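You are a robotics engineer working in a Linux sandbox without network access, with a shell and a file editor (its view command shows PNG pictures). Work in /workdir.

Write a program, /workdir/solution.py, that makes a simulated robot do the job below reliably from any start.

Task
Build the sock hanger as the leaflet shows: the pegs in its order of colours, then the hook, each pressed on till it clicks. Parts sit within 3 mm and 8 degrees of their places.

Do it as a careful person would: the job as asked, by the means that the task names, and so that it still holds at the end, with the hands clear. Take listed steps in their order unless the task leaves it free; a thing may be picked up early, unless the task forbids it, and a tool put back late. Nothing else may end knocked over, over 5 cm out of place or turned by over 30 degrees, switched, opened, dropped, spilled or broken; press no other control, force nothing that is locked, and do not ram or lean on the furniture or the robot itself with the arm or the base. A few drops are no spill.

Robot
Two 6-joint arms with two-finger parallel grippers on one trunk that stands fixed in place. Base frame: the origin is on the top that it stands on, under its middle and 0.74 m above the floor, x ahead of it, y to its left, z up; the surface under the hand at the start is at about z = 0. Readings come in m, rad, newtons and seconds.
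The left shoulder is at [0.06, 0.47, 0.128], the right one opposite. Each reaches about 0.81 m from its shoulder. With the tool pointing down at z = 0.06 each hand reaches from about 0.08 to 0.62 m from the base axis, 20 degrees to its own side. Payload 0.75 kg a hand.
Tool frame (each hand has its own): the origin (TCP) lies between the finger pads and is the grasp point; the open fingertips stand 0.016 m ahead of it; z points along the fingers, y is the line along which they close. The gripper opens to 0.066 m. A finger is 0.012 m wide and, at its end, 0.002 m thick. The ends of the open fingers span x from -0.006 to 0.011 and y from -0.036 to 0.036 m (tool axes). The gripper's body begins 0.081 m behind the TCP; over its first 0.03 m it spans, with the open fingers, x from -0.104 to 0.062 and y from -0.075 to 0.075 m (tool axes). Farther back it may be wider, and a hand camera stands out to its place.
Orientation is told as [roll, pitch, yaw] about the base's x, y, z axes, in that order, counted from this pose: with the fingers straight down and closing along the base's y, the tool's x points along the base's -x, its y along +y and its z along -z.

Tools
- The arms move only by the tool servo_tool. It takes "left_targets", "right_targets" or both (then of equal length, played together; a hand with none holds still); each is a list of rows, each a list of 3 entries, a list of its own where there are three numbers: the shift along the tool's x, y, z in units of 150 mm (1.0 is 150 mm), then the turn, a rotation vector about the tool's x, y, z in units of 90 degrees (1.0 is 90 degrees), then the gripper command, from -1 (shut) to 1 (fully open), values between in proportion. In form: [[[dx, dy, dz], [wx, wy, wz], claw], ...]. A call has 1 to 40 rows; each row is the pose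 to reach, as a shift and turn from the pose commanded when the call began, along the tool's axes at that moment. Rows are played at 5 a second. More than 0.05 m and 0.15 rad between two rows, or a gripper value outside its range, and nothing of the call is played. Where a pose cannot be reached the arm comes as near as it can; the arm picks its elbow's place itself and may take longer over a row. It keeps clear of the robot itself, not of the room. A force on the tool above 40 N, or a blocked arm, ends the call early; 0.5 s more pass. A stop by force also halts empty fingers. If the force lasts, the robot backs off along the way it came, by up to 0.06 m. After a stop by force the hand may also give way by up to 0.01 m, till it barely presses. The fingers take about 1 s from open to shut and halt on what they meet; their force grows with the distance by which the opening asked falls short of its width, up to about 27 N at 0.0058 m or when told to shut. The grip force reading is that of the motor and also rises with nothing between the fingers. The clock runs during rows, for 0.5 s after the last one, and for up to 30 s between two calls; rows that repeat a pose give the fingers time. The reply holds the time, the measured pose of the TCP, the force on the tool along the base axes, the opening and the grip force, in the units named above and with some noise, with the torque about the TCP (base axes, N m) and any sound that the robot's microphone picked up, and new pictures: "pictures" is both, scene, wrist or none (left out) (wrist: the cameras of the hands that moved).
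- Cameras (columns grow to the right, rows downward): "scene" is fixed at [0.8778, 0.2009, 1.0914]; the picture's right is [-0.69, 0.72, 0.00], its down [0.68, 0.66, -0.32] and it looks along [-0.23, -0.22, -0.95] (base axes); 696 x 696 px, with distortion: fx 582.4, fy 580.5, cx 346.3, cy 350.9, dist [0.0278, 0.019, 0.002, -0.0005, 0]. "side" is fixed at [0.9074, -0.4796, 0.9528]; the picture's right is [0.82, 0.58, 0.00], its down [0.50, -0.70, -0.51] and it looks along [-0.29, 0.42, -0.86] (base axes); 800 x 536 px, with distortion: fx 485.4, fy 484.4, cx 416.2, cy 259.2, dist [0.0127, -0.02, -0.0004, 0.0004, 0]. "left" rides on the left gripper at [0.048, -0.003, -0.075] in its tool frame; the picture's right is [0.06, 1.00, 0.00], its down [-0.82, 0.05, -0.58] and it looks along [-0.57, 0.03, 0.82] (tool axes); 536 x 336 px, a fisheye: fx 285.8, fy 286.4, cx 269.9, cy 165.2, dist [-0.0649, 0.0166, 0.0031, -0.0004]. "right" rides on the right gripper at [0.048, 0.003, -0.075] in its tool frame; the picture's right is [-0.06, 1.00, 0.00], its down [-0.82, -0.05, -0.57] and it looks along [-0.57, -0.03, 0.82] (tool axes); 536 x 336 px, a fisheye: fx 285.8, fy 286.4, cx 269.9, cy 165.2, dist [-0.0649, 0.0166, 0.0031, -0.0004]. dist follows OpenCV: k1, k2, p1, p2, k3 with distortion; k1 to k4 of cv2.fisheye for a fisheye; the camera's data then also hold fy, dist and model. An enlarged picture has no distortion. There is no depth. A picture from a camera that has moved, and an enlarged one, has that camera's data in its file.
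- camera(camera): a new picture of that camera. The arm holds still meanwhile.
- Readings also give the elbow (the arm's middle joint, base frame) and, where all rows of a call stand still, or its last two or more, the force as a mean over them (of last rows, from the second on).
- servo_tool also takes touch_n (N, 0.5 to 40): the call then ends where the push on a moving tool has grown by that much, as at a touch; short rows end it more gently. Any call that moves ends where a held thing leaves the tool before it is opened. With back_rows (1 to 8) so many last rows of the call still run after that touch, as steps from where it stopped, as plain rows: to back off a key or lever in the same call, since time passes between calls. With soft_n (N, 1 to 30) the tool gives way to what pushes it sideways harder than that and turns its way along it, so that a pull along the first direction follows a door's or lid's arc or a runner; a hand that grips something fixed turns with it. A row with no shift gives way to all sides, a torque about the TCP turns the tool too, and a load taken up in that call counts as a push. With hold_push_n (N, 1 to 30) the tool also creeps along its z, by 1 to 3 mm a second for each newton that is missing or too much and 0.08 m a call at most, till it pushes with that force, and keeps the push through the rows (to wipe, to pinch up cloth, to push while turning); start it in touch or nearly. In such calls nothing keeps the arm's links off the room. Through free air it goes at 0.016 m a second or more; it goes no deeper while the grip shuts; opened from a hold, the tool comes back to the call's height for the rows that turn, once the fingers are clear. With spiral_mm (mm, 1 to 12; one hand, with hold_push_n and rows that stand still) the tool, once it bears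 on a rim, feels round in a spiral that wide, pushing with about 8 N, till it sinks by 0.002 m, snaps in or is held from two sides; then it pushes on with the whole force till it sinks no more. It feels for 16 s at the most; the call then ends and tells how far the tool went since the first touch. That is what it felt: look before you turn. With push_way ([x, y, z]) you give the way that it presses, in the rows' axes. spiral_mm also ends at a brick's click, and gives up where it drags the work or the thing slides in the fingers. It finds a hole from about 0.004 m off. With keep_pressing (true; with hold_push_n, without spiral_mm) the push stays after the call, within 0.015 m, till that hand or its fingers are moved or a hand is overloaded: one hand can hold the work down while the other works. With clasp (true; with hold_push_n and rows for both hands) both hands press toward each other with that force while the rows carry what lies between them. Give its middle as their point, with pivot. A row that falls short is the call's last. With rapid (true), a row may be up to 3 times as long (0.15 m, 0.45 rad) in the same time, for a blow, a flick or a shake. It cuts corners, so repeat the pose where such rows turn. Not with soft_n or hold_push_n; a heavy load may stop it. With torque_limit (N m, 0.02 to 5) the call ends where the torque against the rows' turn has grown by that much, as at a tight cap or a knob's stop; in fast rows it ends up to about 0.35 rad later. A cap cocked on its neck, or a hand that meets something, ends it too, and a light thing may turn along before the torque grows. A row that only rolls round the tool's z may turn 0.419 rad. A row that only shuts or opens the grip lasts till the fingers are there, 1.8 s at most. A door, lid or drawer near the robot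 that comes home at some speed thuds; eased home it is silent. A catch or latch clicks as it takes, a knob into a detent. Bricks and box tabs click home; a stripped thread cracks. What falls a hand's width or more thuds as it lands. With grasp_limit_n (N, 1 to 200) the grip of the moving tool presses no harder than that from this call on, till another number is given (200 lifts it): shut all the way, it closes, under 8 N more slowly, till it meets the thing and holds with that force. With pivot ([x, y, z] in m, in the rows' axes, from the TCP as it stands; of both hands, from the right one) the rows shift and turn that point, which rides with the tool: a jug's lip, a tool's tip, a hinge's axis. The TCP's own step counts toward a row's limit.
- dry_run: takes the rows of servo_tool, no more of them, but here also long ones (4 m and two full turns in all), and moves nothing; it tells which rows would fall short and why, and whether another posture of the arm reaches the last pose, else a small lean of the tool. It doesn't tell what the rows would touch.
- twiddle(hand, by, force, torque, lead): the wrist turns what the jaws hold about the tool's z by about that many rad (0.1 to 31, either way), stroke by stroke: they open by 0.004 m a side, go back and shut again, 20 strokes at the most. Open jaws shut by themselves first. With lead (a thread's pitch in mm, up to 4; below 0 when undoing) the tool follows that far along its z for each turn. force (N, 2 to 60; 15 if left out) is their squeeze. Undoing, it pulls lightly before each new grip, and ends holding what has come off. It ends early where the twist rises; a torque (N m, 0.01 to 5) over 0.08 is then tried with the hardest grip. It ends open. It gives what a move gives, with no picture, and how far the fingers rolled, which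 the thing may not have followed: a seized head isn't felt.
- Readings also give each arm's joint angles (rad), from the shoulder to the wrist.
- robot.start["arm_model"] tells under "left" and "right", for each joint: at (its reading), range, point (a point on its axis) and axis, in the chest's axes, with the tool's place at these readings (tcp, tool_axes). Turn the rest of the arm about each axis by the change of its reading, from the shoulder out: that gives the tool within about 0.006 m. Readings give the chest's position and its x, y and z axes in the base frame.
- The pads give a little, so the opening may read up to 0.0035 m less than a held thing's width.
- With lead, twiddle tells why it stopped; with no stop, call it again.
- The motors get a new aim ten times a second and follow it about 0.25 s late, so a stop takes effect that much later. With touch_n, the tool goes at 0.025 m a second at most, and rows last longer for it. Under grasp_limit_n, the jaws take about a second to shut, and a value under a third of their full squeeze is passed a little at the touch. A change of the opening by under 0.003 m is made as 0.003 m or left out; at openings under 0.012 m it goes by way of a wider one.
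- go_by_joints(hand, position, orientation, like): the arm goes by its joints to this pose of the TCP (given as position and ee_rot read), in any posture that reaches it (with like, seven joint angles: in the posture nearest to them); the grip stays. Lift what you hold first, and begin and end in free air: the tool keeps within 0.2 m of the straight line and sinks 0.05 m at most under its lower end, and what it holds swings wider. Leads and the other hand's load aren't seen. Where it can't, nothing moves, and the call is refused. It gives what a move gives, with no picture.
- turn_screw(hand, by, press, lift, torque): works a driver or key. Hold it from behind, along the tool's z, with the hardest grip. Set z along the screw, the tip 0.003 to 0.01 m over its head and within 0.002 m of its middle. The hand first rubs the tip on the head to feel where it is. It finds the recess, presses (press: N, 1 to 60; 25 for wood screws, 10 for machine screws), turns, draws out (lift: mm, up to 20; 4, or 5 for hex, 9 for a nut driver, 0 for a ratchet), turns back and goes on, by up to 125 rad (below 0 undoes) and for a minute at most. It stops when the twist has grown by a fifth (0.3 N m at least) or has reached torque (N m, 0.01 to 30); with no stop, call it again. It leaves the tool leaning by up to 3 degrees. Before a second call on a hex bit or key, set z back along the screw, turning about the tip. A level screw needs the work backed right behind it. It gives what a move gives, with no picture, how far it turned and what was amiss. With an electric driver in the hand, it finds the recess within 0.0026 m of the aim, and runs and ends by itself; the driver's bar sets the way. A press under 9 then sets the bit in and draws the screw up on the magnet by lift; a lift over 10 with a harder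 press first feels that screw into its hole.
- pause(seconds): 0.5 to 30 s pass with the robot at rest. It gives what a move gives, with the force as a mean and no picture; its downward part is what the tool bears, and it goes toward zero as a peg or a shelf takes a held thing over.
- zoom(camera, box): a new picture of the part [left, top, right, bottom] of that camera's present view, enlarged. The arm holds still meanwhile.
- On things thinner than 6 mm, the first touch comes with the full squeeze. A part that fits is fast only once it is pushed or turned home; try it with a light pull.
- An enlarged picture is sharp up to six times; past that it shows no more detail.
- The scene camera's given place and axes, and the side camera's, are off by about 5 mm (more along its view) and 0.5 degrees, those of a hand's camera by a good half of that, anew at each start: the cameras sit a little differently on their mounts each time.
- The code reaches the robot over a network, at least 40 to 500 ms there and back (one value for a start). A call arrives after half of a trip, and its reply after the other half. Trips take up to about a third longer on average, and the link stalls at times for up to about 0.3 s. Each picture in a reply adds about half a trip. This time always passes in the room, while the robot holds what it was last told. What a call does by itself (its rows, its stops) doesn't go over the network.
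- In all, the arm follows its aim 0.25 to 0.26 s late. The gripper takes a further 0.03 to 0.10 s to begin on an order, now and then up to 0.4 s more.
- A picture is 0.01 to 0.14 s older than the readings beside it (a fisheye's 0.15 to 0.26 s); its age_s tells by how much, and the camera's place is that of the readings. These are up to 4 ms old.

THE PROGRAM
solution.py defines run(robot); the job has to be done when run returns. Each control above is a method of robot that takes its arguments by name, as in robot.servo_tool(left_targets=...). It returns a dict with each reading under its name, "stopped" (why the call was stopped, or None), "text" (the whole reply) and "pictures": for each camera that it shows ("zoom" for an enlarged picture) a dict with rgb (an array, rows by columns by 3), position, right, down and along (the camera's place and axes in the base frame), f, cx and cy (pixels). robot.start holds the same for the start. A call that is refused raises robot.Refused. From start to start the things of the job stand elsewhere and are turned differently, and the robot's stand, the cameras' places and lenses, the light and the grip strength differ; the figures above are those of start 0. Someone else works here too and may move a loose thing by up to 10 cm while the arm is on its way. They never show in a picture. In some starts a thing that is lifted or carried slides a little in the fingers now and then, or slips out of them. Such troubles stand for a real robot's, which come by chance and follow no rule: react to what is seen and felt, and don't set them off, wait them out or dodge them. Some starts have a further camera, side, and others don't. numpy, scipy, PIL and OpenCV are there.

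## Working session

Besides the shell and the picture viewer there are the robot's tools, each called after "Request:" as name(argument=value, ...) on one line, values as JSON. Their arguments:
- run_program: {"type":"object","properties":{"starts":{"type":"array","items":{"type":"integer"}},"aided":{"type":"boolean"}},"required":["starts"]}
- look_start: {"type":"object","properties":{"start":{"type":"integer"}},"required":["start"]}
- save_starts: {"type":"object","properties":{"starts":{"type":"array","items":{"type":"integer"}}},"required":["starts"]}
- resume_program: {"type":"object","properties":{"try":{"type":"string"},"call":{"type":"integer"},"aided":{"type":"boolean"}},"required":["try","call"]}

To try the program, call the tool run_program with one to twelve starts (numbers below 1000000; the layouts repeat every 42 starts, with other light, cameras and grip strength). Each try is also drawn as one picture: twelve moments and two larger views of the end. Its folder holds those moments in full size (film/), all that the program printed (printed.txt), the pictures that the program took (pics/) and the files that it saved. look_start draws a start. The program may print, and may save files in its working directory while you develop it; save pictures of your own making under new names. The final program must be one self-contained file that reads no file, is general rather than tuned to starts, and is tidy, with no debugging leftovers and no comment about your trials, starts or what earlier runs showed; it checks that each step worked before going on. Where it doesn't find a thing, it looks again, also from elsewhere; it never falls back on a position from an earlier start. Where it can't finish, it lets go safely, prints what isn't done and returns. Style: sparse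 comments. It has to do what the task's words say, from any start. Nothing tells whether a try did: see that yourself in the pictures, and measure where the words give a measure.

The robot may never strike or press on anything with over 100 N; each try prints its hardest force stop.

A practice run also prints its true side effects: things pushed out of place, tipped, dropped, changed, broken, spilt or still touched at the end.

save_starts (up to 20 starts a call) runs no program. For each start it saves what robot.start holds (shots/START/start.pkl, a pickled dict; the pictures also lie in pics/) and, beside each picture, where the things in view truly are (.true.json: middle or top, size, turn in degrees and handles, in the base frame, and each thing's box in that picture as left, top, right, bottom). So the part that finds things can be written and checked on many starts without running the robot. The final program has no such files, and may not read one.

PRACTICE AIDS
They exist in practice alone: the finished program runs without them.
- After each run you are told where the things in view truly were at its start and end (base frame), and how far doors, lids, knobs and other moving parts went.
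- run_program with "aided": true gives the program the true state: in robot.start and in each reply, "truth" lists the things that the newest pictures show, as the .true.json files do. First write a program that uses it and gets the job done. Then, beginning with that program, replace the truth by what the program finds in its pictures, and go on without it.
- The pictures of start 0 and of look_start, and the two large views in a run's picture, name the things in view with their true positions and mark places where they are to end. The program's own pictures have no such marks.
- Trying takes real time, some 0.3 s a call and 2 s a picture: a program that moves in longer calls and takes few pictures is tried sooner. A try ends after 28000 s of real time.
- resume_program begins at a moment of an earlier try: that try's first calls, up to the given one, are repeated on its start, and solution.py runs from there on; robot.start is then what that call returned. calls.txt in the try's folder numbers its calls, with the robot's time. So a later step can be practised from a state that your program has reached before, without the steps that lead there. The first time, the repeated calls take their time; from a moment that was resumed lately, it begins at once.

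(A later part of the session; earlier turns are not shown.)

View /workdir/runs/010_start10/film.png

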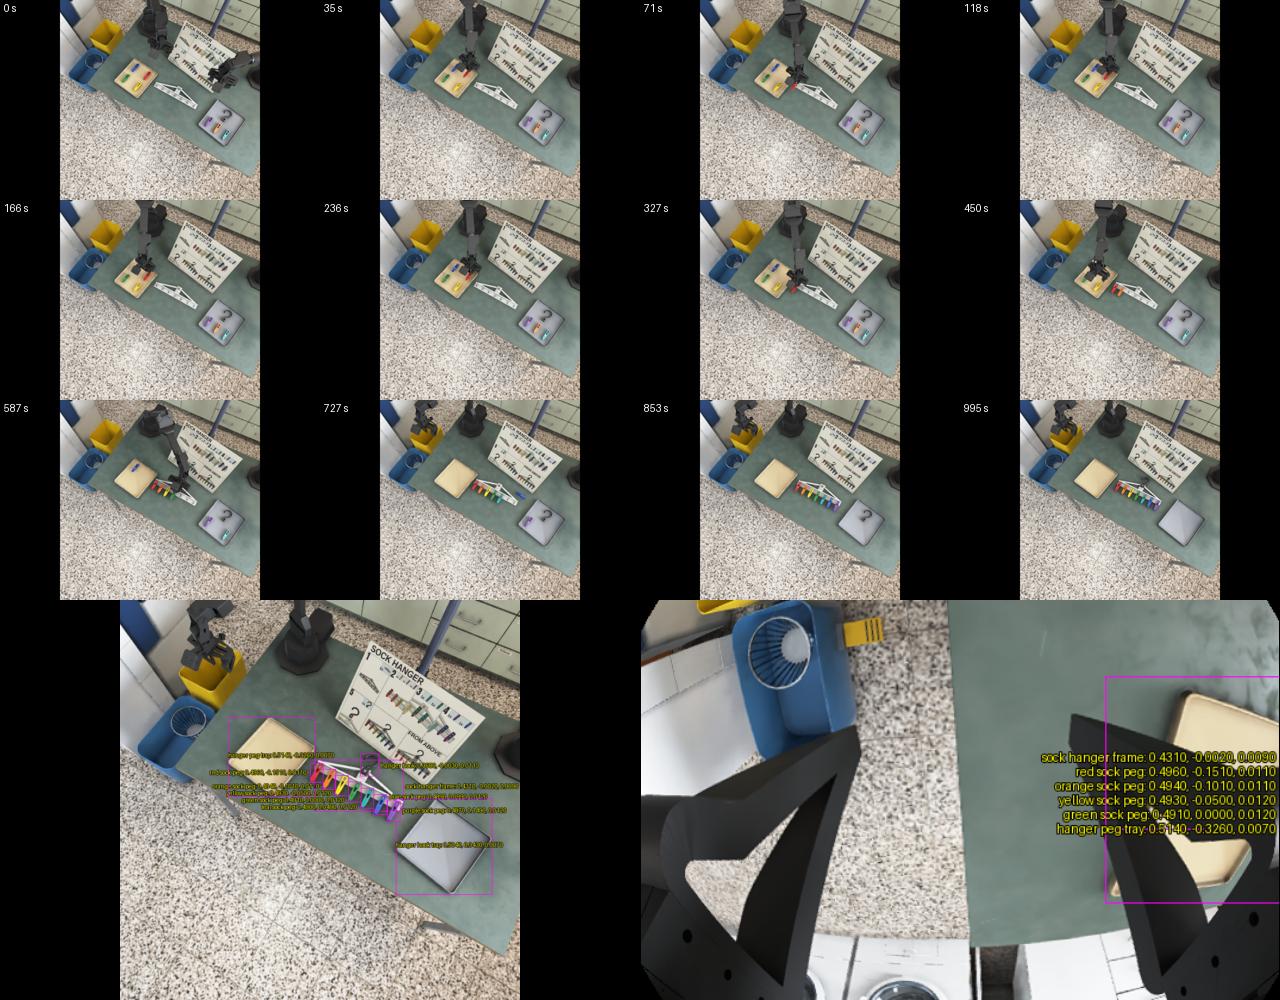

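```bash
cd /workdir && d=runs/010_start10; sed -n '104,394p' $d/log.txt | grep -v "loose\|^  take\|TEXT" | sed 's/corr.*held/held/; s/  */ /g; s/w15.6//' | cut -c1-135 | awk '/bear/{n++; last=$0; next} {if(n){print n"x"last; n=0}; print}'
```

```text
survey scene leaflet (205 27 -12) frame (492 -10 -1) 0.94 0.91 0.79
 part red peg (437 -239 -2) 0.84 0.26
PLAN red peg right lean 10 mount
 thread 0.77
 frame [ 0.1 -0.9 48.5 -0.4 0.1 -0.4] held [ 2.2 1.3 -0.8] 0.77 0.67 0.67 0.44 0.51 0.61 0.66 t310 F[ -3.6 -2.0 -0.7]  
 frame [ 0.7 1.1 22.2 -0.5 0.9 -0.7] held [ 2.1 1.4 -0.7] 0.75 0.49 t312 F[ 1.1 0.6 0.9]  
 frame [ 0.8 0.5 16.5 -0.4 -0.5 0.9] held [ 2.0 1.5 -0.6] 0.75 0.69 t314 F[ 0.9 0.7 1.2]  
 frame [ 0.2 -0.0 10.0 -0.3 -0.4 0.3] held [ 1.9 1.6 -0.6] 0.77 0.68 t316 F[ -1.8 0.2 3.1]  
 frame [ 0.1 -0.1 7.2 -0.1 -0.7 0.1] held [ 1.9 1.6 -0.6] 0.75 0.67 t318 F[ -0.6 -0.6 7.1]  
 press 
4x bear 5 dz-3.8 t325 F[ 3.1 1.5 18.8]  snap
 ease [ -0.4 0.1 0.5] t327 F[ -4.0 -2.0 -0.9]  snap
 end [ -1.4 -0.4 1.2 -0.2 -0.5 -0.5] t327 F[ -4.0 -2.0 -0.9]  snap
survey scene leaflet (205 27 -12) frame (492 -9 -1) 0.94 0.91 0.78
 part orange peg (530 343 -11) 0.81 0.27
PLAN orange peg left lean 0 relay (393 80 80)
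 lay 0.77
 frame [ 7.4 -5.8 49.8 -3.7 -4.2 0.1] held [ 0.1 0.3 -0.1] 0.73 0.33 0.77 0.58 0.53 0.38 0.25 t357 F[ -3.9 4.6 0.3]  
 ease [ -0.6 0.0 0.4] t366 F[ -3.4 2.8 -0.1]  
 end [ -0.9 0.2 3.0 0.0 0.1 0.3] t366 F[ -3.4 2.8 -0.1]  
survey scene leaflet (205 27 -12) frame (492 -9 -1) 0.94 0.91 0.78
 part orange peg (392 77 80) 0.83 0.31
PLAN orange peg right lean 20 mount
 thread 0.67
 frame [ -0.6 -0.9 31.2 -0.8 -0.2 0.8] held [ -0.9 0.6 -0.3] 0.73 0.63 0.64 0.49 0.55 0.54 0.44 t404 F[ 1.5 1.6 -1.8]  
 frame [ -0.3 2.2 22.7 0.3 -0.5 0.0] held [ -0.8 0.5 -0.4] 0.75 0.64 t406 F[ 0.3 0.6 2.0]  
 frame [ -2.8 -1.3 12.7 -0.8 0.8 -0.0] held [ -0.9 0.7 -0.3] 0.80 0.65 t408 F[ -4.4 -2.6 -0.6]  
 frame [ 2.5 -0.1 16.5 -0.4 -0.6 -0.2] held [ -0.9 0.6 -0.3] 0.75 0.65 t410 F[ -0.8 -1.0 -0.4]  
 frame [ -0.9 0.2 14.6 -0.5 0.5 0.1] held [ -0.9 0.6 -0.3] 0.75 0.66 t411 F[ 1.2 0.0 0.2]  
 frame [ -0.5 -0.6 15.5 -0.7 0.0 0.0] held [ -0.9 0.6 -0.3] 0.75 0.65 t413 F[ -1.8 -0.8 0.7]  
 frame [ 0.7 1.3 11.7 0.1 -0.0 -0.2] held [ -0.9 0.6 -0.3] 0.75 0.67 t415 F[ 0.7 0.2 1.2]  
 frame [ -0.3 -1.8 11.1 -0.5 0.5 0.2] held [ -0.9 0.7 -0.3] 0.76 0.65 t417 F[ 2.6 3.5 -1.5]  
 frame [ 1.6 1.2 17.1 0.7 -0.2 0.1] held [ -0.9 0.6 -0.3] 0.74 0.65 t418 F[ 4.4 5.2 -1.2]  
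 frame [ -1.0 -1.6 14.7 0.3 0.5 -0.2] held [ -0.9 0.6 -0.3] 0.74 0.66 t420 F[ 2.5 1.9 -1.2]  
 frame [ 0.4 -0.5 15.8 0.6 -0.2 -0.0] held [ -0.9 0.6 -0.3] 0.74 0.67 t422 F[ -0.3 0.2 -1.4]  
 frame [ 0.5 0.7 11.6 0.6 0.2 -0.0] held [ -0.9 0.6 -0.3] 0.75 0.66 t423 F[ -3.8 -2.6 0.7]  
 frame [ 0.4 0.0 8.8 0.7 0.1 -0.1] held [ -0.9 0.6 -0.3] 0.80 0.64 t425 F[ -0.8 0.3 5.0]  
 press 
4x bear 5 dz-3.9 t433 F[ 3.7 3.1 18.6]  snap
 ease [ 0.0 -0.1 0.3] t436 F[ -0.7 -1.5 0.7]  snap
 end [ -0.8 -1.2 -0.2 0.2 0.7 -0.3] t436 F[ -0.7 -1.5 0.7]  snap
survey scene leaflet (205 27 -12) frame (492 -9 -1) 0.94 0.91 0.78
 part yellow peg (539 -271 -7) 0.84 0.25
PLAN yellow peg right lean 10 mount
survey scene leaflet (205 27 -12) frame (492 -9 -1) 0.94 0.91 0.78
 part yellow peg (539 -271 -7) 0.84 0.23
PLAN yellow peg right lean 10 mount
 thread 0.74
 frame [ 1.5 -0.9 52.4 0.6 0.0 -0.3] held [ 0.4 1.5 -0.5] 0.76 0.69 0.70 0.56 0.59 0.58 0.43 t483 F[ -5.5 -5.4 -1.5]  
 frame [ 1.4 -2.0 13.8 -0.4 0.3 -0.2] held [ 0.4 1.5 -0.4] 0.75 0.67 t486 F[ 2.3 1.5 0.8]  
 frame [ -1.6 -0.8 15.6 -0.5 0.7 -0.1] held [ 0.4 1.5 -0.4] 0.75 0.66 t488 F[ -2.9 -3.7 -0.3]  
 frame [ -0.5 0.7 11.3 -0.1 0.3 0.1] held [ 0.5 1.4 -0.4] 0.76 0.66 t490 F[ 2.8 3.4 0.1]  
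 frame [ 0.4 0.1 8.0 -0.2 -0.4 0.2] held [ 0.5 1.4 -0.5] 0.76 0.67 t492 F[ 2.0 3.6 4.7]  
 press 
5x bear 5 dz-3.9 t501 F[ 0.4 -0.9 19.2]  snap
 ease [ -0.1 0.0 0.3] t504 F[ 4.1 4.2 4.2]  snap
 end [ -0.6 -0.4 -0.1 -0.4 -0.3 0.2] t504 F[ 4.1 4.2 4.2]  snap
survey scene leaflet (205 27 -12) frame (492 -9 -1) 0.94 0.91 0.77
 part green peg (526 -380 -7) 0.86 0.23
PLAN green peg right lean 25 mount
 thread 0.78
 frame [ 2.6 -1.9 50.5 0.4 -1.3 -0.9] held [ -1.2 -0.5 0.0] 0.77 0.68 0.68 0.58 0.61 0.57 0.53 t533 F[ -3.8 -6.6 -1.5]  
 frame [ 0.9 -0.1 20.5 -0.4 0.3 0.2] held [ -1.2 -0.5 0.1] 0.77 0.60 t536 F[ 1.3 0.3 1.1]  
 frame [ -0.4 0.9 16.5 0.1 0.2 -0.1] held [ -1.1 -0.6 0.1] 0.75 0.63 t537 F[ 1.1 -0.2 1.5]  
 frame [ -0.6 -1.6 11.5 -0.5 0.2 -0.3] held [ -1.1 -0.6 0.0] 0.74 0.60 t539 F[ -3.3 -5.6 0.6]  
 frame [ -0.6 -1.6 11.6 -0.5 0.2 -0.3] held [ -1.1 -0.6 0.0] 0.74 0.59 t540 F[ -1.6 -3.1 -0.8]  
 frame [ 0.1 1.5 18.3 0.0 0.2 -0.0] held [ -1.2 -0.5 0.1] 0.75 0.61 t542 F[ -0.3 0.7 0.0]  
 frame [ 0.0 -0.6 11.5 -0.4 -0.0 0.2] held [ -1.1 -0.6 0.0] 0.74 0.61 t544 F[ 1.8 3.1 0.8]  
 frame [ 0.7 0.1 8.5 0.2 -0.5 0.4] held [ -1.1 -0.6 0.0] 0.76 0.61 t546 F[ 0.5 0.8 2.0]  
 press 
6x bear 2.5 dz-3.6 t556 F[ 2.8 2.9 21.4]  snap
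 ease [ -1.0 -1.5 0.9] t560 F[ -4.7 -6.4 -1.2]  snap
 end [ -1.8 -2.9 0.1 -0.7 0.0 -0.0] t560 F[ -4.7 -6.4 -1.2]  snap
survey scene leaflet (205 27 -12) frame (490 -11 -1) 0.94 0.91 0.75
 part teal peg (542 407 -11) 0.73 0.25
PLAN slide (490 -11 -1) (470 -21 -1) by 3 right
 slide 
 end [ -0.9 0.3 -0.3 0.1 -0.1 0.3] t588 F[ 3.2 3.9 1.3]  snap
survey scene leaflet (205 27 -12) frame (470 -20 -1) 0.94 0.91 0.76
 part teal peg (542 407 -11) 0.73 0.23
PLAN teal peg left lean 0 relay (393 100 80)
 lay 0.78
 frame [ 7.2 -4.6 49.3 -3.8 0.9 -0.2] held [ -0.5 0.5 5.2] 0.64 0.77 0.77 0.00 0.44 0.47 0.21 t618 F[ -3.7 3.5 0.2]  
 ease [ 0.1 0.1 0.1] t627 F[ -1.9 2.0 -0.7]  
 end [ -0.9 -0.4 0.7 -0.3 0.1 -0.1] t627 F[ -1.9 2.0 -0.7]  
survey scene leaflet (205 27 -12) frame (470 -20 -1) 0.94 0.91 0.76
 part teal peg (392 98 80) 0.76 0.24
PLAN teal peg right lean 35 mount
 thread 0.71
 frame [ 4.8 -5.0 46.5 -0.6 -1.8 -1.4] held [ -1.7 -0.5 0.4] 0.81 0.57 0.54 0.45 0.50 0.39 0.36 t659 F[ -0.8 -2.7 0.8]  
 frame [ 0.9 0.4 22.1 -0.3 -0.7 -0.4] held [ -1.7 -0.4 0.3] 0.85 0.71 t662 F[ 0.0 -1.4 1.5]  
 frame [ -0.8 0.1 13.0 -0.5 -0.1 0.0] held [ -1.6 -0.5 0.3] 0.83 0.65 t664 F[ 1.6 1.5 1.4]  
 frame [ 0.8 -0.0 9.7 -0.2 -0.4 0.1] held [ -1.6 -0.5 0.3] 0.83 0.65 t666 F[ 0.7 0.5 2.8]  
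 frame [ 0.9 -0.0 6.1 0.0 -0.8 0.2] held [ -1.6 -0.5 0.2] 0.83 0.62 t668 F[ 0.7 0.2 5.5]  
 press 
3x bear 5 dz-4.0 t673 F[ 0.9 -0.1 14.3]  snap
 ease [ -0.5 -0.1 0.4] t676 F[ -2.6 -4.9 0.3]  snap
 end [ 0.4 -0.2 0.0 -0.1 -0.4 -0.0] t676 F[ -2.6 -4.9 0.3]  snap
survey scene leaflet (205 27 -12) frame (469 -18 -1) 0.94 0.91 0.75
 part blue peg (416 -366 -7) 0.89 0.21
PLAN blue peg right lean 30 relay (393 120 80)
 lay 0.83
 frame [ 0.0 -1.0 45.3 0.8 0.9 -0.4] held [ 0.8 1.4 -1.0] 0.54 0.39 0.41 0.46 0.39 0.42 0.63 0.69 0.68 0.00 0.56 0.31 0.12 t708 F[ -5.0
 ease [ -0.3 0.1 0.3] t718 F[ 1.4 1.8 1.2]  
 end [ 2.0 0.9 4.3 0.2 -0.4 0.0] t718 F[ 1.4 1.8 1.2]  
survey scene leaflet (205 27 -12) frame (469 -18 -1) 0.94 0.91 0.75
 part blue peg (393 120 81) 0.77 0.28
PLAN slide (469 -18 -1) (469 2 -1) by 3 right
 slide 
 end [ 0.5 0.2 -1.7 0.2 -0.2 0.2] t748 F[ 1.6 1.5 0.2]  
survey scene leaflet (205 27 -12) frame (470 -3 -0) 0.94 0.91 0.77
 part blue peg (393 120 81) 0.77 0.29
PLAN blue peg left lean 10 mount
 thread 0.66
 frame [ -5.9 -1.0 42.6 4.6 2.1 1.1] held [ 0.5 -0.0 -0.2] 0.76 0.57 0.71 0.41 0.35 0.52 0.35 t781 F[ -4.4 4.3 0.2]  
 frame [ 2.0 -0.5 20.9 1.4 1.1 -0.3] held [ 0.4 0.0 -0.2] 0.78 0.75 t784 F[ 4.3 -4.3 -0.6]  
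 frame [ 0.2 0.5 16.1 0.3 0.8 -0.0] held [ 0.4 0.1 -0.1] 0.78 0.74 t786 F[ 4.9 -5.9 -1.0]  
 frame [ 0.3 0.1 10.1 -0.6 0.6 -0.1] held [ 0.4 0.1 -0.1] 0.80 0.73 t788 F[ 4.2 -3.4 0.3]  
 frame [ 0.4 0.0 8.1 -1.1 -0.8 0.1] held [ 0.4 0.1 -0.2] 0.79 0.70 t789 F[ 3.3 -2.2 2.8]  
 press 
4x bear 5 dz-4.7 t796 F[ 2.1 -1.3 12.7]  snap
 ease [ -0.6 0.9 0.5] t799 F[ -3.9 3.6 -1.3]  snap
 end [ -4.9 3.9 0.0 0.2 0.1 0.2] t799 F[ -3.9 3.6 -1.3]  snap
survey scene leaflet (205 27 -12) frame (466 0 0) 0.94 0.91 0.74
 part purple peg (518 279 -11) 0.74 0.26
PLAN purple peg left lean 10 mount
 thread 0.74
 frame [ 2.5 3.0 45.9 -0.1 -1.9 0.4] held [ 0.7 -0.2 0.1] 0.79 0.73 0.74 0.52 0.47 0.30 0.30 t825 F[ -3.9 3.8 -0.8]  
 frame [ 0.6 -2.1 23.7 -0.4 -0.0 -0.3] held [ 0.7 -0.2 0.0] 0.78 0.75 t828 F[ 0.0 -0.3 0.6]  
 frame [ 0.3 0.2 15.1 0.8 4.4 0.2] held [ 0.0 -0.5 4.0] 0.76 0.75 t830 F[ 0.4 0.0 0.9]  
 frame [ 0.5 0.0 9.5 -0.5 1.1 -0.1] held [ 0.0 -0.5 4.0] 0.79 0.71 t832 F[ 3.4 -2.6 0.6]  
 frame [ 0.5 -0.0 8.0 -0.6 -0.4 0.1] held [ 0.1 -0.5 4.0] 0.76 0.70 t834 F[ 1.8 -1.7 4.5]  
 press 
6x bear 5 dz-3.9 t844 F[ 4.0 -3.2 21.7]  snap
 ease [ 0.0 0.3 0.5] t846 F[ -0.6 0.1 1.0]  snap
 end [ -4.2 2.9 -0.5 0.2 0.5 -0.1] t846 F[ -0.6 0.1 1.0]  snap
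survey scene leaflet (205 27 -12) frame (465 4 1) 0.94 0.91 0.74
 part hook (478 353 -11) 0.71
PLAN hook left lean 10 relay (368 100 80)
 lay 0.76
 frame [ 0.1 -10.9 47.6 -0.7 -1.0 -0.1] held [ 0.1 -1.2 0.3] 0.73 0.21 0.52 0.18 0.25 0.25 0.13 t876 F[ -2.2 3.8 -1.5] w21.8 
 ease [ -0.5 0.1 0.2] t886 F[ -0.9 3.0 -0.4] w21.8 
 end [ -0.5 -0.4 1.7 -0.1 0.1 -0.0] t886 F[ -0.9 3.0 -0.4] w21.8 
survey scene leaflet (205 27 -12) frame (465 4 1) 0.94 0.91 0.74
 part hook (366 108 81) 0.62
PLAN hook left lean 10 relay (368 100 80)
 lay 0.71
 frame [ 1.7 5.9 46.6 -0.7 1.3 0.2] held [ -1.1 1.2 -0.0] 0.72 0.35 0.46 0.44 0.46 0.33 0.15 t915 F[ -3.3 4.8 -0.7] w21.8 
 ease [ -0.3 -0.1 0.2] t925 F[ -1.3 1.2 0.4] w21.8 
 end [ -0.9 -0.4 3.3 -0.4 0.1 0.1] t925 F[ -1.3 1.2 0.4] w21.8 
survey scene leaflet (205 27 -12) frame (465 4 1) 0.94 0.91 0.74
 part hook (373 97 80) 0.62
PLAN hook right lean 20 mount
 thread 0.67
 frame [ -0.8 -0.7 44.6 -0.5 -1.1 -0.3] held [ -1.6 -0.7 0.3] 0.65 0.70 0.71 0.25 0.27 0.29 0.28 t962 F[ -2.3 -5.2 0.0] w21.8 
 frame [ -0.5 1.3 24.4 -0.1 -0.3 0.4] held [ -1.5 -0.8 0.2] 0.67 0.69 t965 F[ -0.6 0.7 1.5] w21.8 
 frame [ -1.4 -0.7 12.7 -0.6 0.1 -0.1] held [ -1.7 -0.7 0.4] 0.71 0.63 t967 F[ 0.1 -0.7 0.9] w21.8 
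 frame [ 0.6 -0.5 15.5 -0.6 0.5 -0.1] held [ -1.7 -0.7 0.5] 0.73 0.65 t968 F[ -2.3 -4.1 0.1] w21.8 
 frame [ 1.2 1.2 10.7 0.4 0.2 0.1] held [ -1.7 -0.6 0.5] 0.69 0.64 t970 F[ -0.3 1.1 1.2] w21.8 
 frame [ 0.0 -0.9 9.4 -0.5 1.1 -0.3] held [ -1.8 -0.7 0.8] 0.73 0.61 t972 F[ -1.4 -1.9 -1.2] w21.8 
 press 
6x bear 5 dz-0.6 t983 F[ 0.7 2.1 23.1] w21.8 snap
 ease [ -0.1 0.0 0.3] t986 F[ -0.3 -0.7 1.2] w21.8 snap
 end [ -1.6 -3.1 -1.1 -1.6 1.9 -0.5] t986 F[ -0.3 -0.7 1.2] w21.8 snap
```

```bash
cd /workdir && ls && wc -l src/*.py exp/*.py
```

```text
dev.py
devlib.py
exp
mont.py
pics
py
runs
shots
solution.py
src
start0
v
  143 src/a_geom.py
  223 src/b_track.py
  122 src/c_shapes.py
  165 src/d_arm.py
  133 src/e_survey.py
   91 src/f_plan.py
  234 src/g_job.py
    9 exp/an2.py
   10 exp/an2b.py
   23 exp/col.py
    8 exp/cue.py
   59 exp/dims.py
   33 exp/dims2.py
   20 exp/dims3.py
   58 exp/e1.py
   40 exp/e2.py
   52 exp/e3.py
   13 exp/e4.py
   36 exp/feas.py
   25 exp/feas2.py
   30 exp/hk.py
   11 exp/hk2.py
   24 exp/hk3.py
   21 exp/lean.py
    8 exp/lf.py
   12 exp/lf2.py
   38 exp/plan.py
   24 exp/surv.py
   59 exp/tail.py
   15 exp/top.py
 1739 total
```

```bash
cd /workdir && cat src/a_geom.py src/b_track.py
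```

```text
"""Builds the sock hanger: the pegs in the leaflet's order of colours, then the hook."""
import contextlib
import itertools

import cv2
import numpy as np
from scipy.optimize import linear_sum_assignment
from scipy.signal import find_peaks
from scipy.spatial import ConvexHull
from scipy.spatial.transform import Rotation

MM = 0.001
DEG = np.pi / 180
FINGERS_DOWN = np.diag([-1.0, 1.0, -1.0])
inv = np.linalg.inv
norm = np.linalg.norm


class Trouble(Exception):
    """A step did not work."""


# ---------------------------------------------------------------- poses

def pose(position=(0, 0, 0), turn=(0, 0, 0)):
    T = np.eye(4)
    T[:3, :3] = Rotation.from_rotvec(turn).as_matrix()
    T[:3, 3] = position
    return T


def flat_pose(x, y, z, yaw):
    return pose((x, y, z), (0, 0, yaw))


def raised(T, height):
    return pose((0, 0, height)) @ T


def swung(T, angle):
    """Turned about the vertical through its own origin."""
    return flat_pose(*T[:3, 3], angle) @ pose(-T[:3, 3]) @ T


def apply(T, points):
    return np.asarray(points) @ T[:3, :3].T + T[:3, 3]


def turn_of(T):
    return Rotation.from_matrix(T[:3, :3]).as_rotvec()


def yaw_of(T):
    return np.arctan2(T[1, 0], T[0, 0])


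def wrap(angle):
    return (angle + np.pi) % (2 * np.pi) - np.pi


def between(A, B, share):
    T = A @ pose(turn=share * turn_of(inv(A) @ B))
    T[:3, 3] = A[:3, 3] + share * (B[:3, 3] - A[:3, 3])
    return T


def box_distance(points, low, high):
    outside = np.maximum(low - points, points - high)
    return (norm(np.maximum(outside, 0), axis=1) + np.minimum(outside.max(1), 0)).min()


class Chain:
    """Kinematics and bulk of one arm."""

    LINK = ((-0.024, -0.052, -0.024), (0.32, 0.052, 0.024))
    HAND = [((-0.104, -0.075, -0.12), (0.062, 0.075, -0.07)), ((-0.03, -0.04, -0.22), (0.03, 0.04, -0.03))]

    def __init__(self, start, side):
        model = start["arm_model"][side]
        chest = np.eye(4)
        chest[:3, :3] = np.array(start["chest axes"]).T
        chest[:3, 3] = start["chest position"]
        self.used = [i for i, axis in enumerate(model["axis"]) if norm(axis) > 0.5]
        self.zero = np.array(model["at"])[self.used]
        self.limits = np.array(model["range"])[self.used]
        self.points = apply(chest, model["point"])[self.used]
        self.axes = np.array(model["axis"])[self.used] @ chest[:3, :3].T
        self.axes /= norm(self.axes, axis=1, keepdims=True)
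        tool_turn = Rotation.from_matrix(np.array(model["tool_axes"]).T).as_rotvec()
        self.tool = chest @ pose(model["tcp"], tool_turn)
        self.shoulder = self.points[1]
        self.upper = norm(self.points[2] - self.points[1])
        self.fore = norm(self.points[4] - self.points[2])
        self.hand = norm(self.tool[:3, 3] - self.points[4])

    def forward(self, angles):
        """The tool's pose and its Jacobian."""
        T, points, axes = np.eye(4), [], []
        for point, axis, angle in zip(self.points, self.axes, angles - self.zero):
            points.append(apply(T, point))
            axes.append(T[:3, :3] @ axis)
            step = pose(turn=axis * angle)
            step[:3, 3] = point - step[:3, :3] @ point
            T = T @ step
        T = T @ self.tool
        return T, np.hstack([np.cross(axes, T[:3, 3] - points), axes]).T

    def solve(self, goal, angles):
        for _ in range(40):
            T, jacobian = self.forward(angles)
            error = np.r_[goal[:3, 3] - T[:3, 3], turn_of(goal @ inv(T))]
            if norm(error) < 1e-6:
                break
            step = np.linalg.solve(jacobian.T @ jacobian + 1e-5 * np.eye(6), jacobian.T @ error)
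            angles = angles + step / max(1, abs(step).max() / 0.2)
        return angles

    def span(self, tool):
        """From the shoulder to the wrist."""
        return tool[:3, 3] - self.hand * tool[:3, 2] - self.shoulder

    def headings(self, tool):
        """Which way the arm points, and how far the hand is rolled from that."""
        bearing = np.arctan2(*self.span(tool)[1::-1])
        return bearing, wrap(np.arctan2(-tool[0, 1], tool[1, 1]) - bearing)

    def margin(self, tool, obstacle):
        """How far the arm stays from the obstacle's points and from its own limits."""
        span = self.span(tool)
        length = norm(span)
        spare = min(2 * (0.6 - length), length - 0.2, 0.1 * (2.85 - abs(self.headings(tool)[1])))
        if spare < 0:
            return spare
        side = np.array([-span[1], span[0], 0]) / norm(span[:2])
        along = (length ** 2 + self.upper ** 2 - self.fore ** 2) / (2 * length)
        elbow = (along * span + np.sqrt(self.upper ** 2 - along ** 2) * np.cross(span, side)) / length
        for link, taper in ((-elbow, 0), (span - elbow, 0.11)):
            axis = link / norm(link)
            points = (obstacle - self.shoulder - elbow) @ np.array([axis, side, np.cross(axis, side)]).T
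            points[:, 1] = abs(points[:, 1]) + taper * points[:, 0].clip(0, 0.2)
            spare = min(spare, box_distance(points, *self.LINK))
        points = apply(inv(tool), obstacle)
        return min(spare, *(box_distance(points, *box) for box in self.HAND))


# ---------------------------------------------------------------- fitting shapes to pictures

class Solid:
    """A convex body between two outlines; level is how strongly it shows in its cue map."""

    def __init__(self, low, high, level=1.0, weight=1.0):
        low, high = np.array(low, float) * MM, np.array(high, float) * MM
        self.corners = np.vstack([low, high])
        self.planes = np.unique(np.round(ConvexHull(self.corners).equations, 7), axis=0)
        self.edges = [*zip(low, np.roll(low, 1, 0)), *zip(high, np.roll(high, 1, 0)), *zip(low, high)]
        self.level, self.weight = level, weight


class Shape:
    """Several solids, with sample points along their edges. A glossy shape's edges may show either way."""

    def __init__(self, solids, spacing=1.0, glossy=False):
        self.solids, self.glossy = solids, glossy
        self.planes = np.zeros((len(solids), max(len(s.planes) for s in solids), 4), np.float32)
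        self.planes[..., 3] = -1
        points, ways, weights = [], [], []
        for planes, solid in zip(self.planes, solids):
            planes[:len(solid.planes)] = solid.planes
            for a, b in solid.edges if solid.weight else []:
                count = int(norm(b - a) / (spacing * MM) * solid.weight)
                for share in (np.arange(count) + 1) / (count + 1):
                    points.append(a + share * (b - a))
                    ways.append((b - a) / norm(b - a))
                    weights.append(solid.weight)
        self.points, self.ways, self.weights = np.array(points), np.array(ways), np.array(weights)
        self.levels = np.array([s.level for s in solids] + [0.0])
        self.corners = np.vstack([s.corners for s in solids])
        self.middle = (self.corners.min(0) + self.corners.max(0)) * (0.5, 0.5, 0)

    def cast(self, T, origin, rays):
        """For each ray the distance, the solid (-1: none) and the normal of the face that it hits."""
        planes = self.planes
        start = planes[..., :3] @ apply(inv(T), origin).astype(np.float32) + planes[..., 3]
        slope = planes[..., :3] @ (rays @ T[:3, :3]).T.astype(np.float32)
        slope[abs(slope) < 1e-9] = 1e-9
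        cross = -start[..., None] / slope
        entries = np.where(slope < 0, cross, -np.inf)
        entry = entries.max(1)
        entry[(entry > np.where(slope > 0, cross, np.inf).min(1)) | (entry < 0)] = np.inf
        solid, each = entry.argmin(0), np.arange(len(rays))
        distance = entry[solid, each]
        normal = planes[solid, entries[solid, :, each].argmax(1), :3]
        missed = np.isinf(distance)
        return distance, np.where(missed, -1, solid), normal * ~missed[:, None]


class View:
    """A picture with its camera."""

    def __init__(self, picture, T=None):
        self.rgb = picture["rgb"].astype(np.float32)
        self.size = np.array(self.rgb.shape[1::-1])
        self.focal = np.array([picture["f"], picture.get("fy", picture["f"])])
        self.centre = np.array([picture["cx"], picture["cy"]]) - 0.5
        self.fisheye = np.r_[picture["dist"][::-1], 1] if picture.get("model") == "fisheye" else None
        if T is None:
            axes = np.array([picture["right"], picture["down"], picture["along"]]).T
            T = pose(picture["position"], Rotation.from_matrix(axes).as_rotvec())
        self.T = T

    def project(self, points):
        x, y, z = np.moveaxis((points - self.T[:3, 3]) @ self.T[:3, :3], -1, 0)
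        if self.fisheye is None:
            scale = 1 / np.maximum(z, 1e-4)
        else:
            r = np.hypot(x, y) + 1e-12
            angle = np.minimum(np.arctan2(r, z), 1.5)
            scale = angle * np.polyval(self.fisheye, angle ** 2) / r
        return np.stack([x * scale, y * scale], -1) * self.focal + self.centre

    def shows(self, pixels, margin=2):
        inside = ((pixels > margin) & (pixels < self.size - 1 - margin)).all(-1)
        if self.fisheye is not None:
            inside &= norm((pixels - self.centre) / self.focal, axis=-1) < 0.95
        return inside


def sample(image, pixels):
    pixels = pixels.astype(np.float32)
    return cv2.remap(image, pixels[..., 0], pixels[..., 1], cv2.INTER_LINEAR, borderMode=cv2.BORDER_REPLICATE)


def blur(image, sigma):
    return cv2.GaussianBlur(image, (0, 0), sigma)


class Outline:
    """The edge points of a shape that a view shows; step is the rise of the cue across each."""

    def __init__(self, shape, T, view, covers=(), most=1200):
        origin = view.T[:3, 3]
        points = apply(T, shape.points)
        index = np.flatnonzero(view.shows(view.project(points)))
        index = index[::len(index) // (2 * most) + 1]
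        points = points[index]
        distance = norm(points - origin, axis=1)
        rays = (points - origin) / distance[:, None]
        across = np.cross(rays, shape.ways[index] @ T[:3, :3].T)
        keep = norm(across, axis=1) > 0.25
        across /= norm(across, axis=1, keepdims=True) + 1e-9
        (d0, s0, n0), (d1, s1, n1) = (shape.cast(T, origin, rays + across * (side / distance[:, None]))
                                      for side in (-0.05 * MM, 0.05 * MM))
        d0, d1 = np.minimum(d0, 9), np.minimum(d1, 9)
        keep &= abs(np.minimum(d0, d1) - distance) < 0.6 * MM
        keep &= ((n0 * n1).sum(1) < 0.6) | (abs(d0 - d1) > 2 * MM)
        for (cover, place), side in itertools.product(covers, (-0.6 * MM, 0.6 * MM)):
            wide = rays + across * (side / distance[:, None])
            keep &= cover.cast(place, origin, wide)[0] > distance - 0.5 * MM
        self.view, self.index = view, index[keep]
        self.points, self.weights = shape.points[self.index], shape.weights[self.index]
        self.pixels = view.project(points[keep])
        normals = view.project((points + across * 0.1 * MM)[keep]) - self.pixels
        self.scale = norm(normals, axis=1) / (0.1 * MM)
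        self.normals = normals / norm(normals, axis=1, keepdims=True)
        self.step = (shape.levels[s1] - shape.levels[s0])[keep]

    def offsets(self, T):
        return ((self.view.project(apply(T, self.points)) - self.pixels) * self.normals).sum(1)

    def find_edges(self, image, reach):
        """Notes the three clearest edges within reach (pixels) of each point, in a cue map or a picture."""
        signed = image.ndim == 2
        pitch = max(0.5, reach / 12)
        steps = np.arange(-reach - 2 * pitch, reach + 2.01 * pitch, pitch)
        line = self.pixels[:, None] + steps[None, :, None] * self.normals[:, None]
        along = self.normals[:, None, ::-1] * (1, -1) * max(1.0, pitch)
        profile = sum(sample(image, line + k * along) for k in (-1, 0, 1)) / 3
        slope = profile[:, 2:] - profile[:, :-2]
        slope = slope * np.where(abs(self.step) > 0.5, self.step, 0)[:, None] if signed else norm(slope, axis=2)
        before, here, after = slope[:, :-2], slope[:, 1:-1], slope[:, 2:]
        peaks = np.where((here > before) & (here >= after), here, 0).clip(0)
        places = steps[2:-2] + pitch * (after - before) / np.maximum(4 * here - 2 * before - 2 * after, 1e-6)
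        best = np.argsort(-peaks, 1)[:, :3]
        peaks = np.take_along_axis(peaks, best, 1)
        self.found = np.take_along_axis(places, best, 1).clip(-2 * reach, 2 * reach)
        clear = 0.06 if signed else 5.0
        self.clarity = peaks ** 2 / (peaks ** 2 + clear ** 2) * np.sqrt(peaks / (peaks[:, :1] + 1e-9))

    def match(self, T, width):
        """Each point's distance from its likeliest edge, and how well that fits."""
        gaps = self.found - self.offsets(T)[:, None]
        fits = self.clarity / (1 + (gaps / width) ** 2) ** 2
        best = fits.argmax(1)[:, None]
        return np.take_along_axis(gaps, best, 1)[:, 0], np.take_along_axis(fits, best, 1)[:, 0]


class Fit:
    """The pose of a shape in one or more views, within a spread about a guess."""

    def __init__(self, shape, guess, views, cue, spread, covers=(), pivot=(0, 0, 0)):
        self.shape, self.views, self.covers = shape, views, covers
        self.cues = [cue(view) for view in views]
        self.base, self.back = guess @ pose(pivot), inv(pose(pivot))
        self.spread = np.array(spread) * np.repeat([MM, DEG], 3)
        self.x = np.zeros(6)
        self.quality = 0.0

    def at(self, x):
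        return self.base @ pose(x[:3], x[3:]) @ self.back

    @property
    def T(self):
        return self.at(self.x)

    def outlines(self, most):
        pairs = [(Outline(self.shape, self.T, view, self.covers, most), cue)
                 for view, cue in zip(self.views, self.cues)]
        return [pair for pair in pairs if len(pair[0].points) > 12]

    def search(self, reach, turn, pitch):
        """Tries all shifts and turns in the shape's plane."""
        shifts = np.arange(-reach, reach + pitch / 2, pitch)
        shifts = np.array([(x, y, 0) for x in shifts for y in shifts])
        best = (0, self.x)
        for outline, cue in self.outlines(300)[:1]:
            cue = blur(cue, max(0.6, 0.35 * pitch * np.median(outline.scale)))
            used = (abs(outline.step) > 0.5) | self.shape.glossy
            across = (outline.normals * np.copysign(0.7 * pitch * outline.scale, outline.step)[:, None])[used]
            for angle in np.linspace(-turn, turn, 2 * int(turn / (2.5 * DEG)) + 1) if used.any() else []:
                x = self.x + [0, 0, 0, 0, 0, angle]
                points = apply(self.at(x), outline.points[used])
                pixels = outline.view.project(points + (shifts @ self.base[:3, :3].T)[:, None])
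                rise = sample(cue, pixels + across) - sample(cue, pixels - across)
                rise = abs(rise) if self.shape.glossy else rise
                score = (np.tanh(4 * rise) * outline.view.shows(pixels)).mean(1)
                if score.max() > best[0]:
                    best = (score.max(), x + np.r_[shifts[score.argmax()], 0, 0, 0])
        self.x = best[1]
        return self

    def refine(self, reaches=(4, 2, 1)):
        """Closes in on the cue's edges within these reaches (mm), then on all edges of the picture."""
        for reach in [*reaches, 0, 0]:
            pairs = self.outlines(400 if reach else 1000)
            for outline, cue in pairs:
                outline.reach = max(2.0, (reach or 0.45) * MM * np.median(outline.scale))
                image = cue if reach and not self.shape.glossy else outline.view.rgb
                outline.find_edges(blur(image, max(0.7, outline.reach / 10)), outline.reach)
            self.last = [outline for outline, _ in pairs]
            for share in (0.9, 0.6, 0.45, 0.35):
                self.adjust(share)
        fits = [o.match(self.T, 0.6 * o.reach)[1][abs(o.step) > 0.5] for o in self.last]
        self.quality = sum(f.sum() for f in fits) / (sum(map(len, fits)) + 10)
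        return self

    def adjust(self, share):
        normal, pull = np.diag(self.spread ** -2.0), -self.x / self.spread ** 2
        T = self.T
        nudged = [self.at(self.x + 1e-5 * way) for way in np.eye(6)]
        for outline in self.last:
            width = share * outline.reach
            gaps, fits = outline.match(T, width)
            jacobian = (np.array([outline.offsets(N) for N in nudged]) - outline.offsets(T)) / 1e-5
            weighted = jacobian * fits * outline.weights / (2 * width) ** 2
            normal, pull = normal + weighted @ jacobian.T, pull + weighted @ gaps
        self.x = self.x + np.linalg.solve(normal, pull)
```

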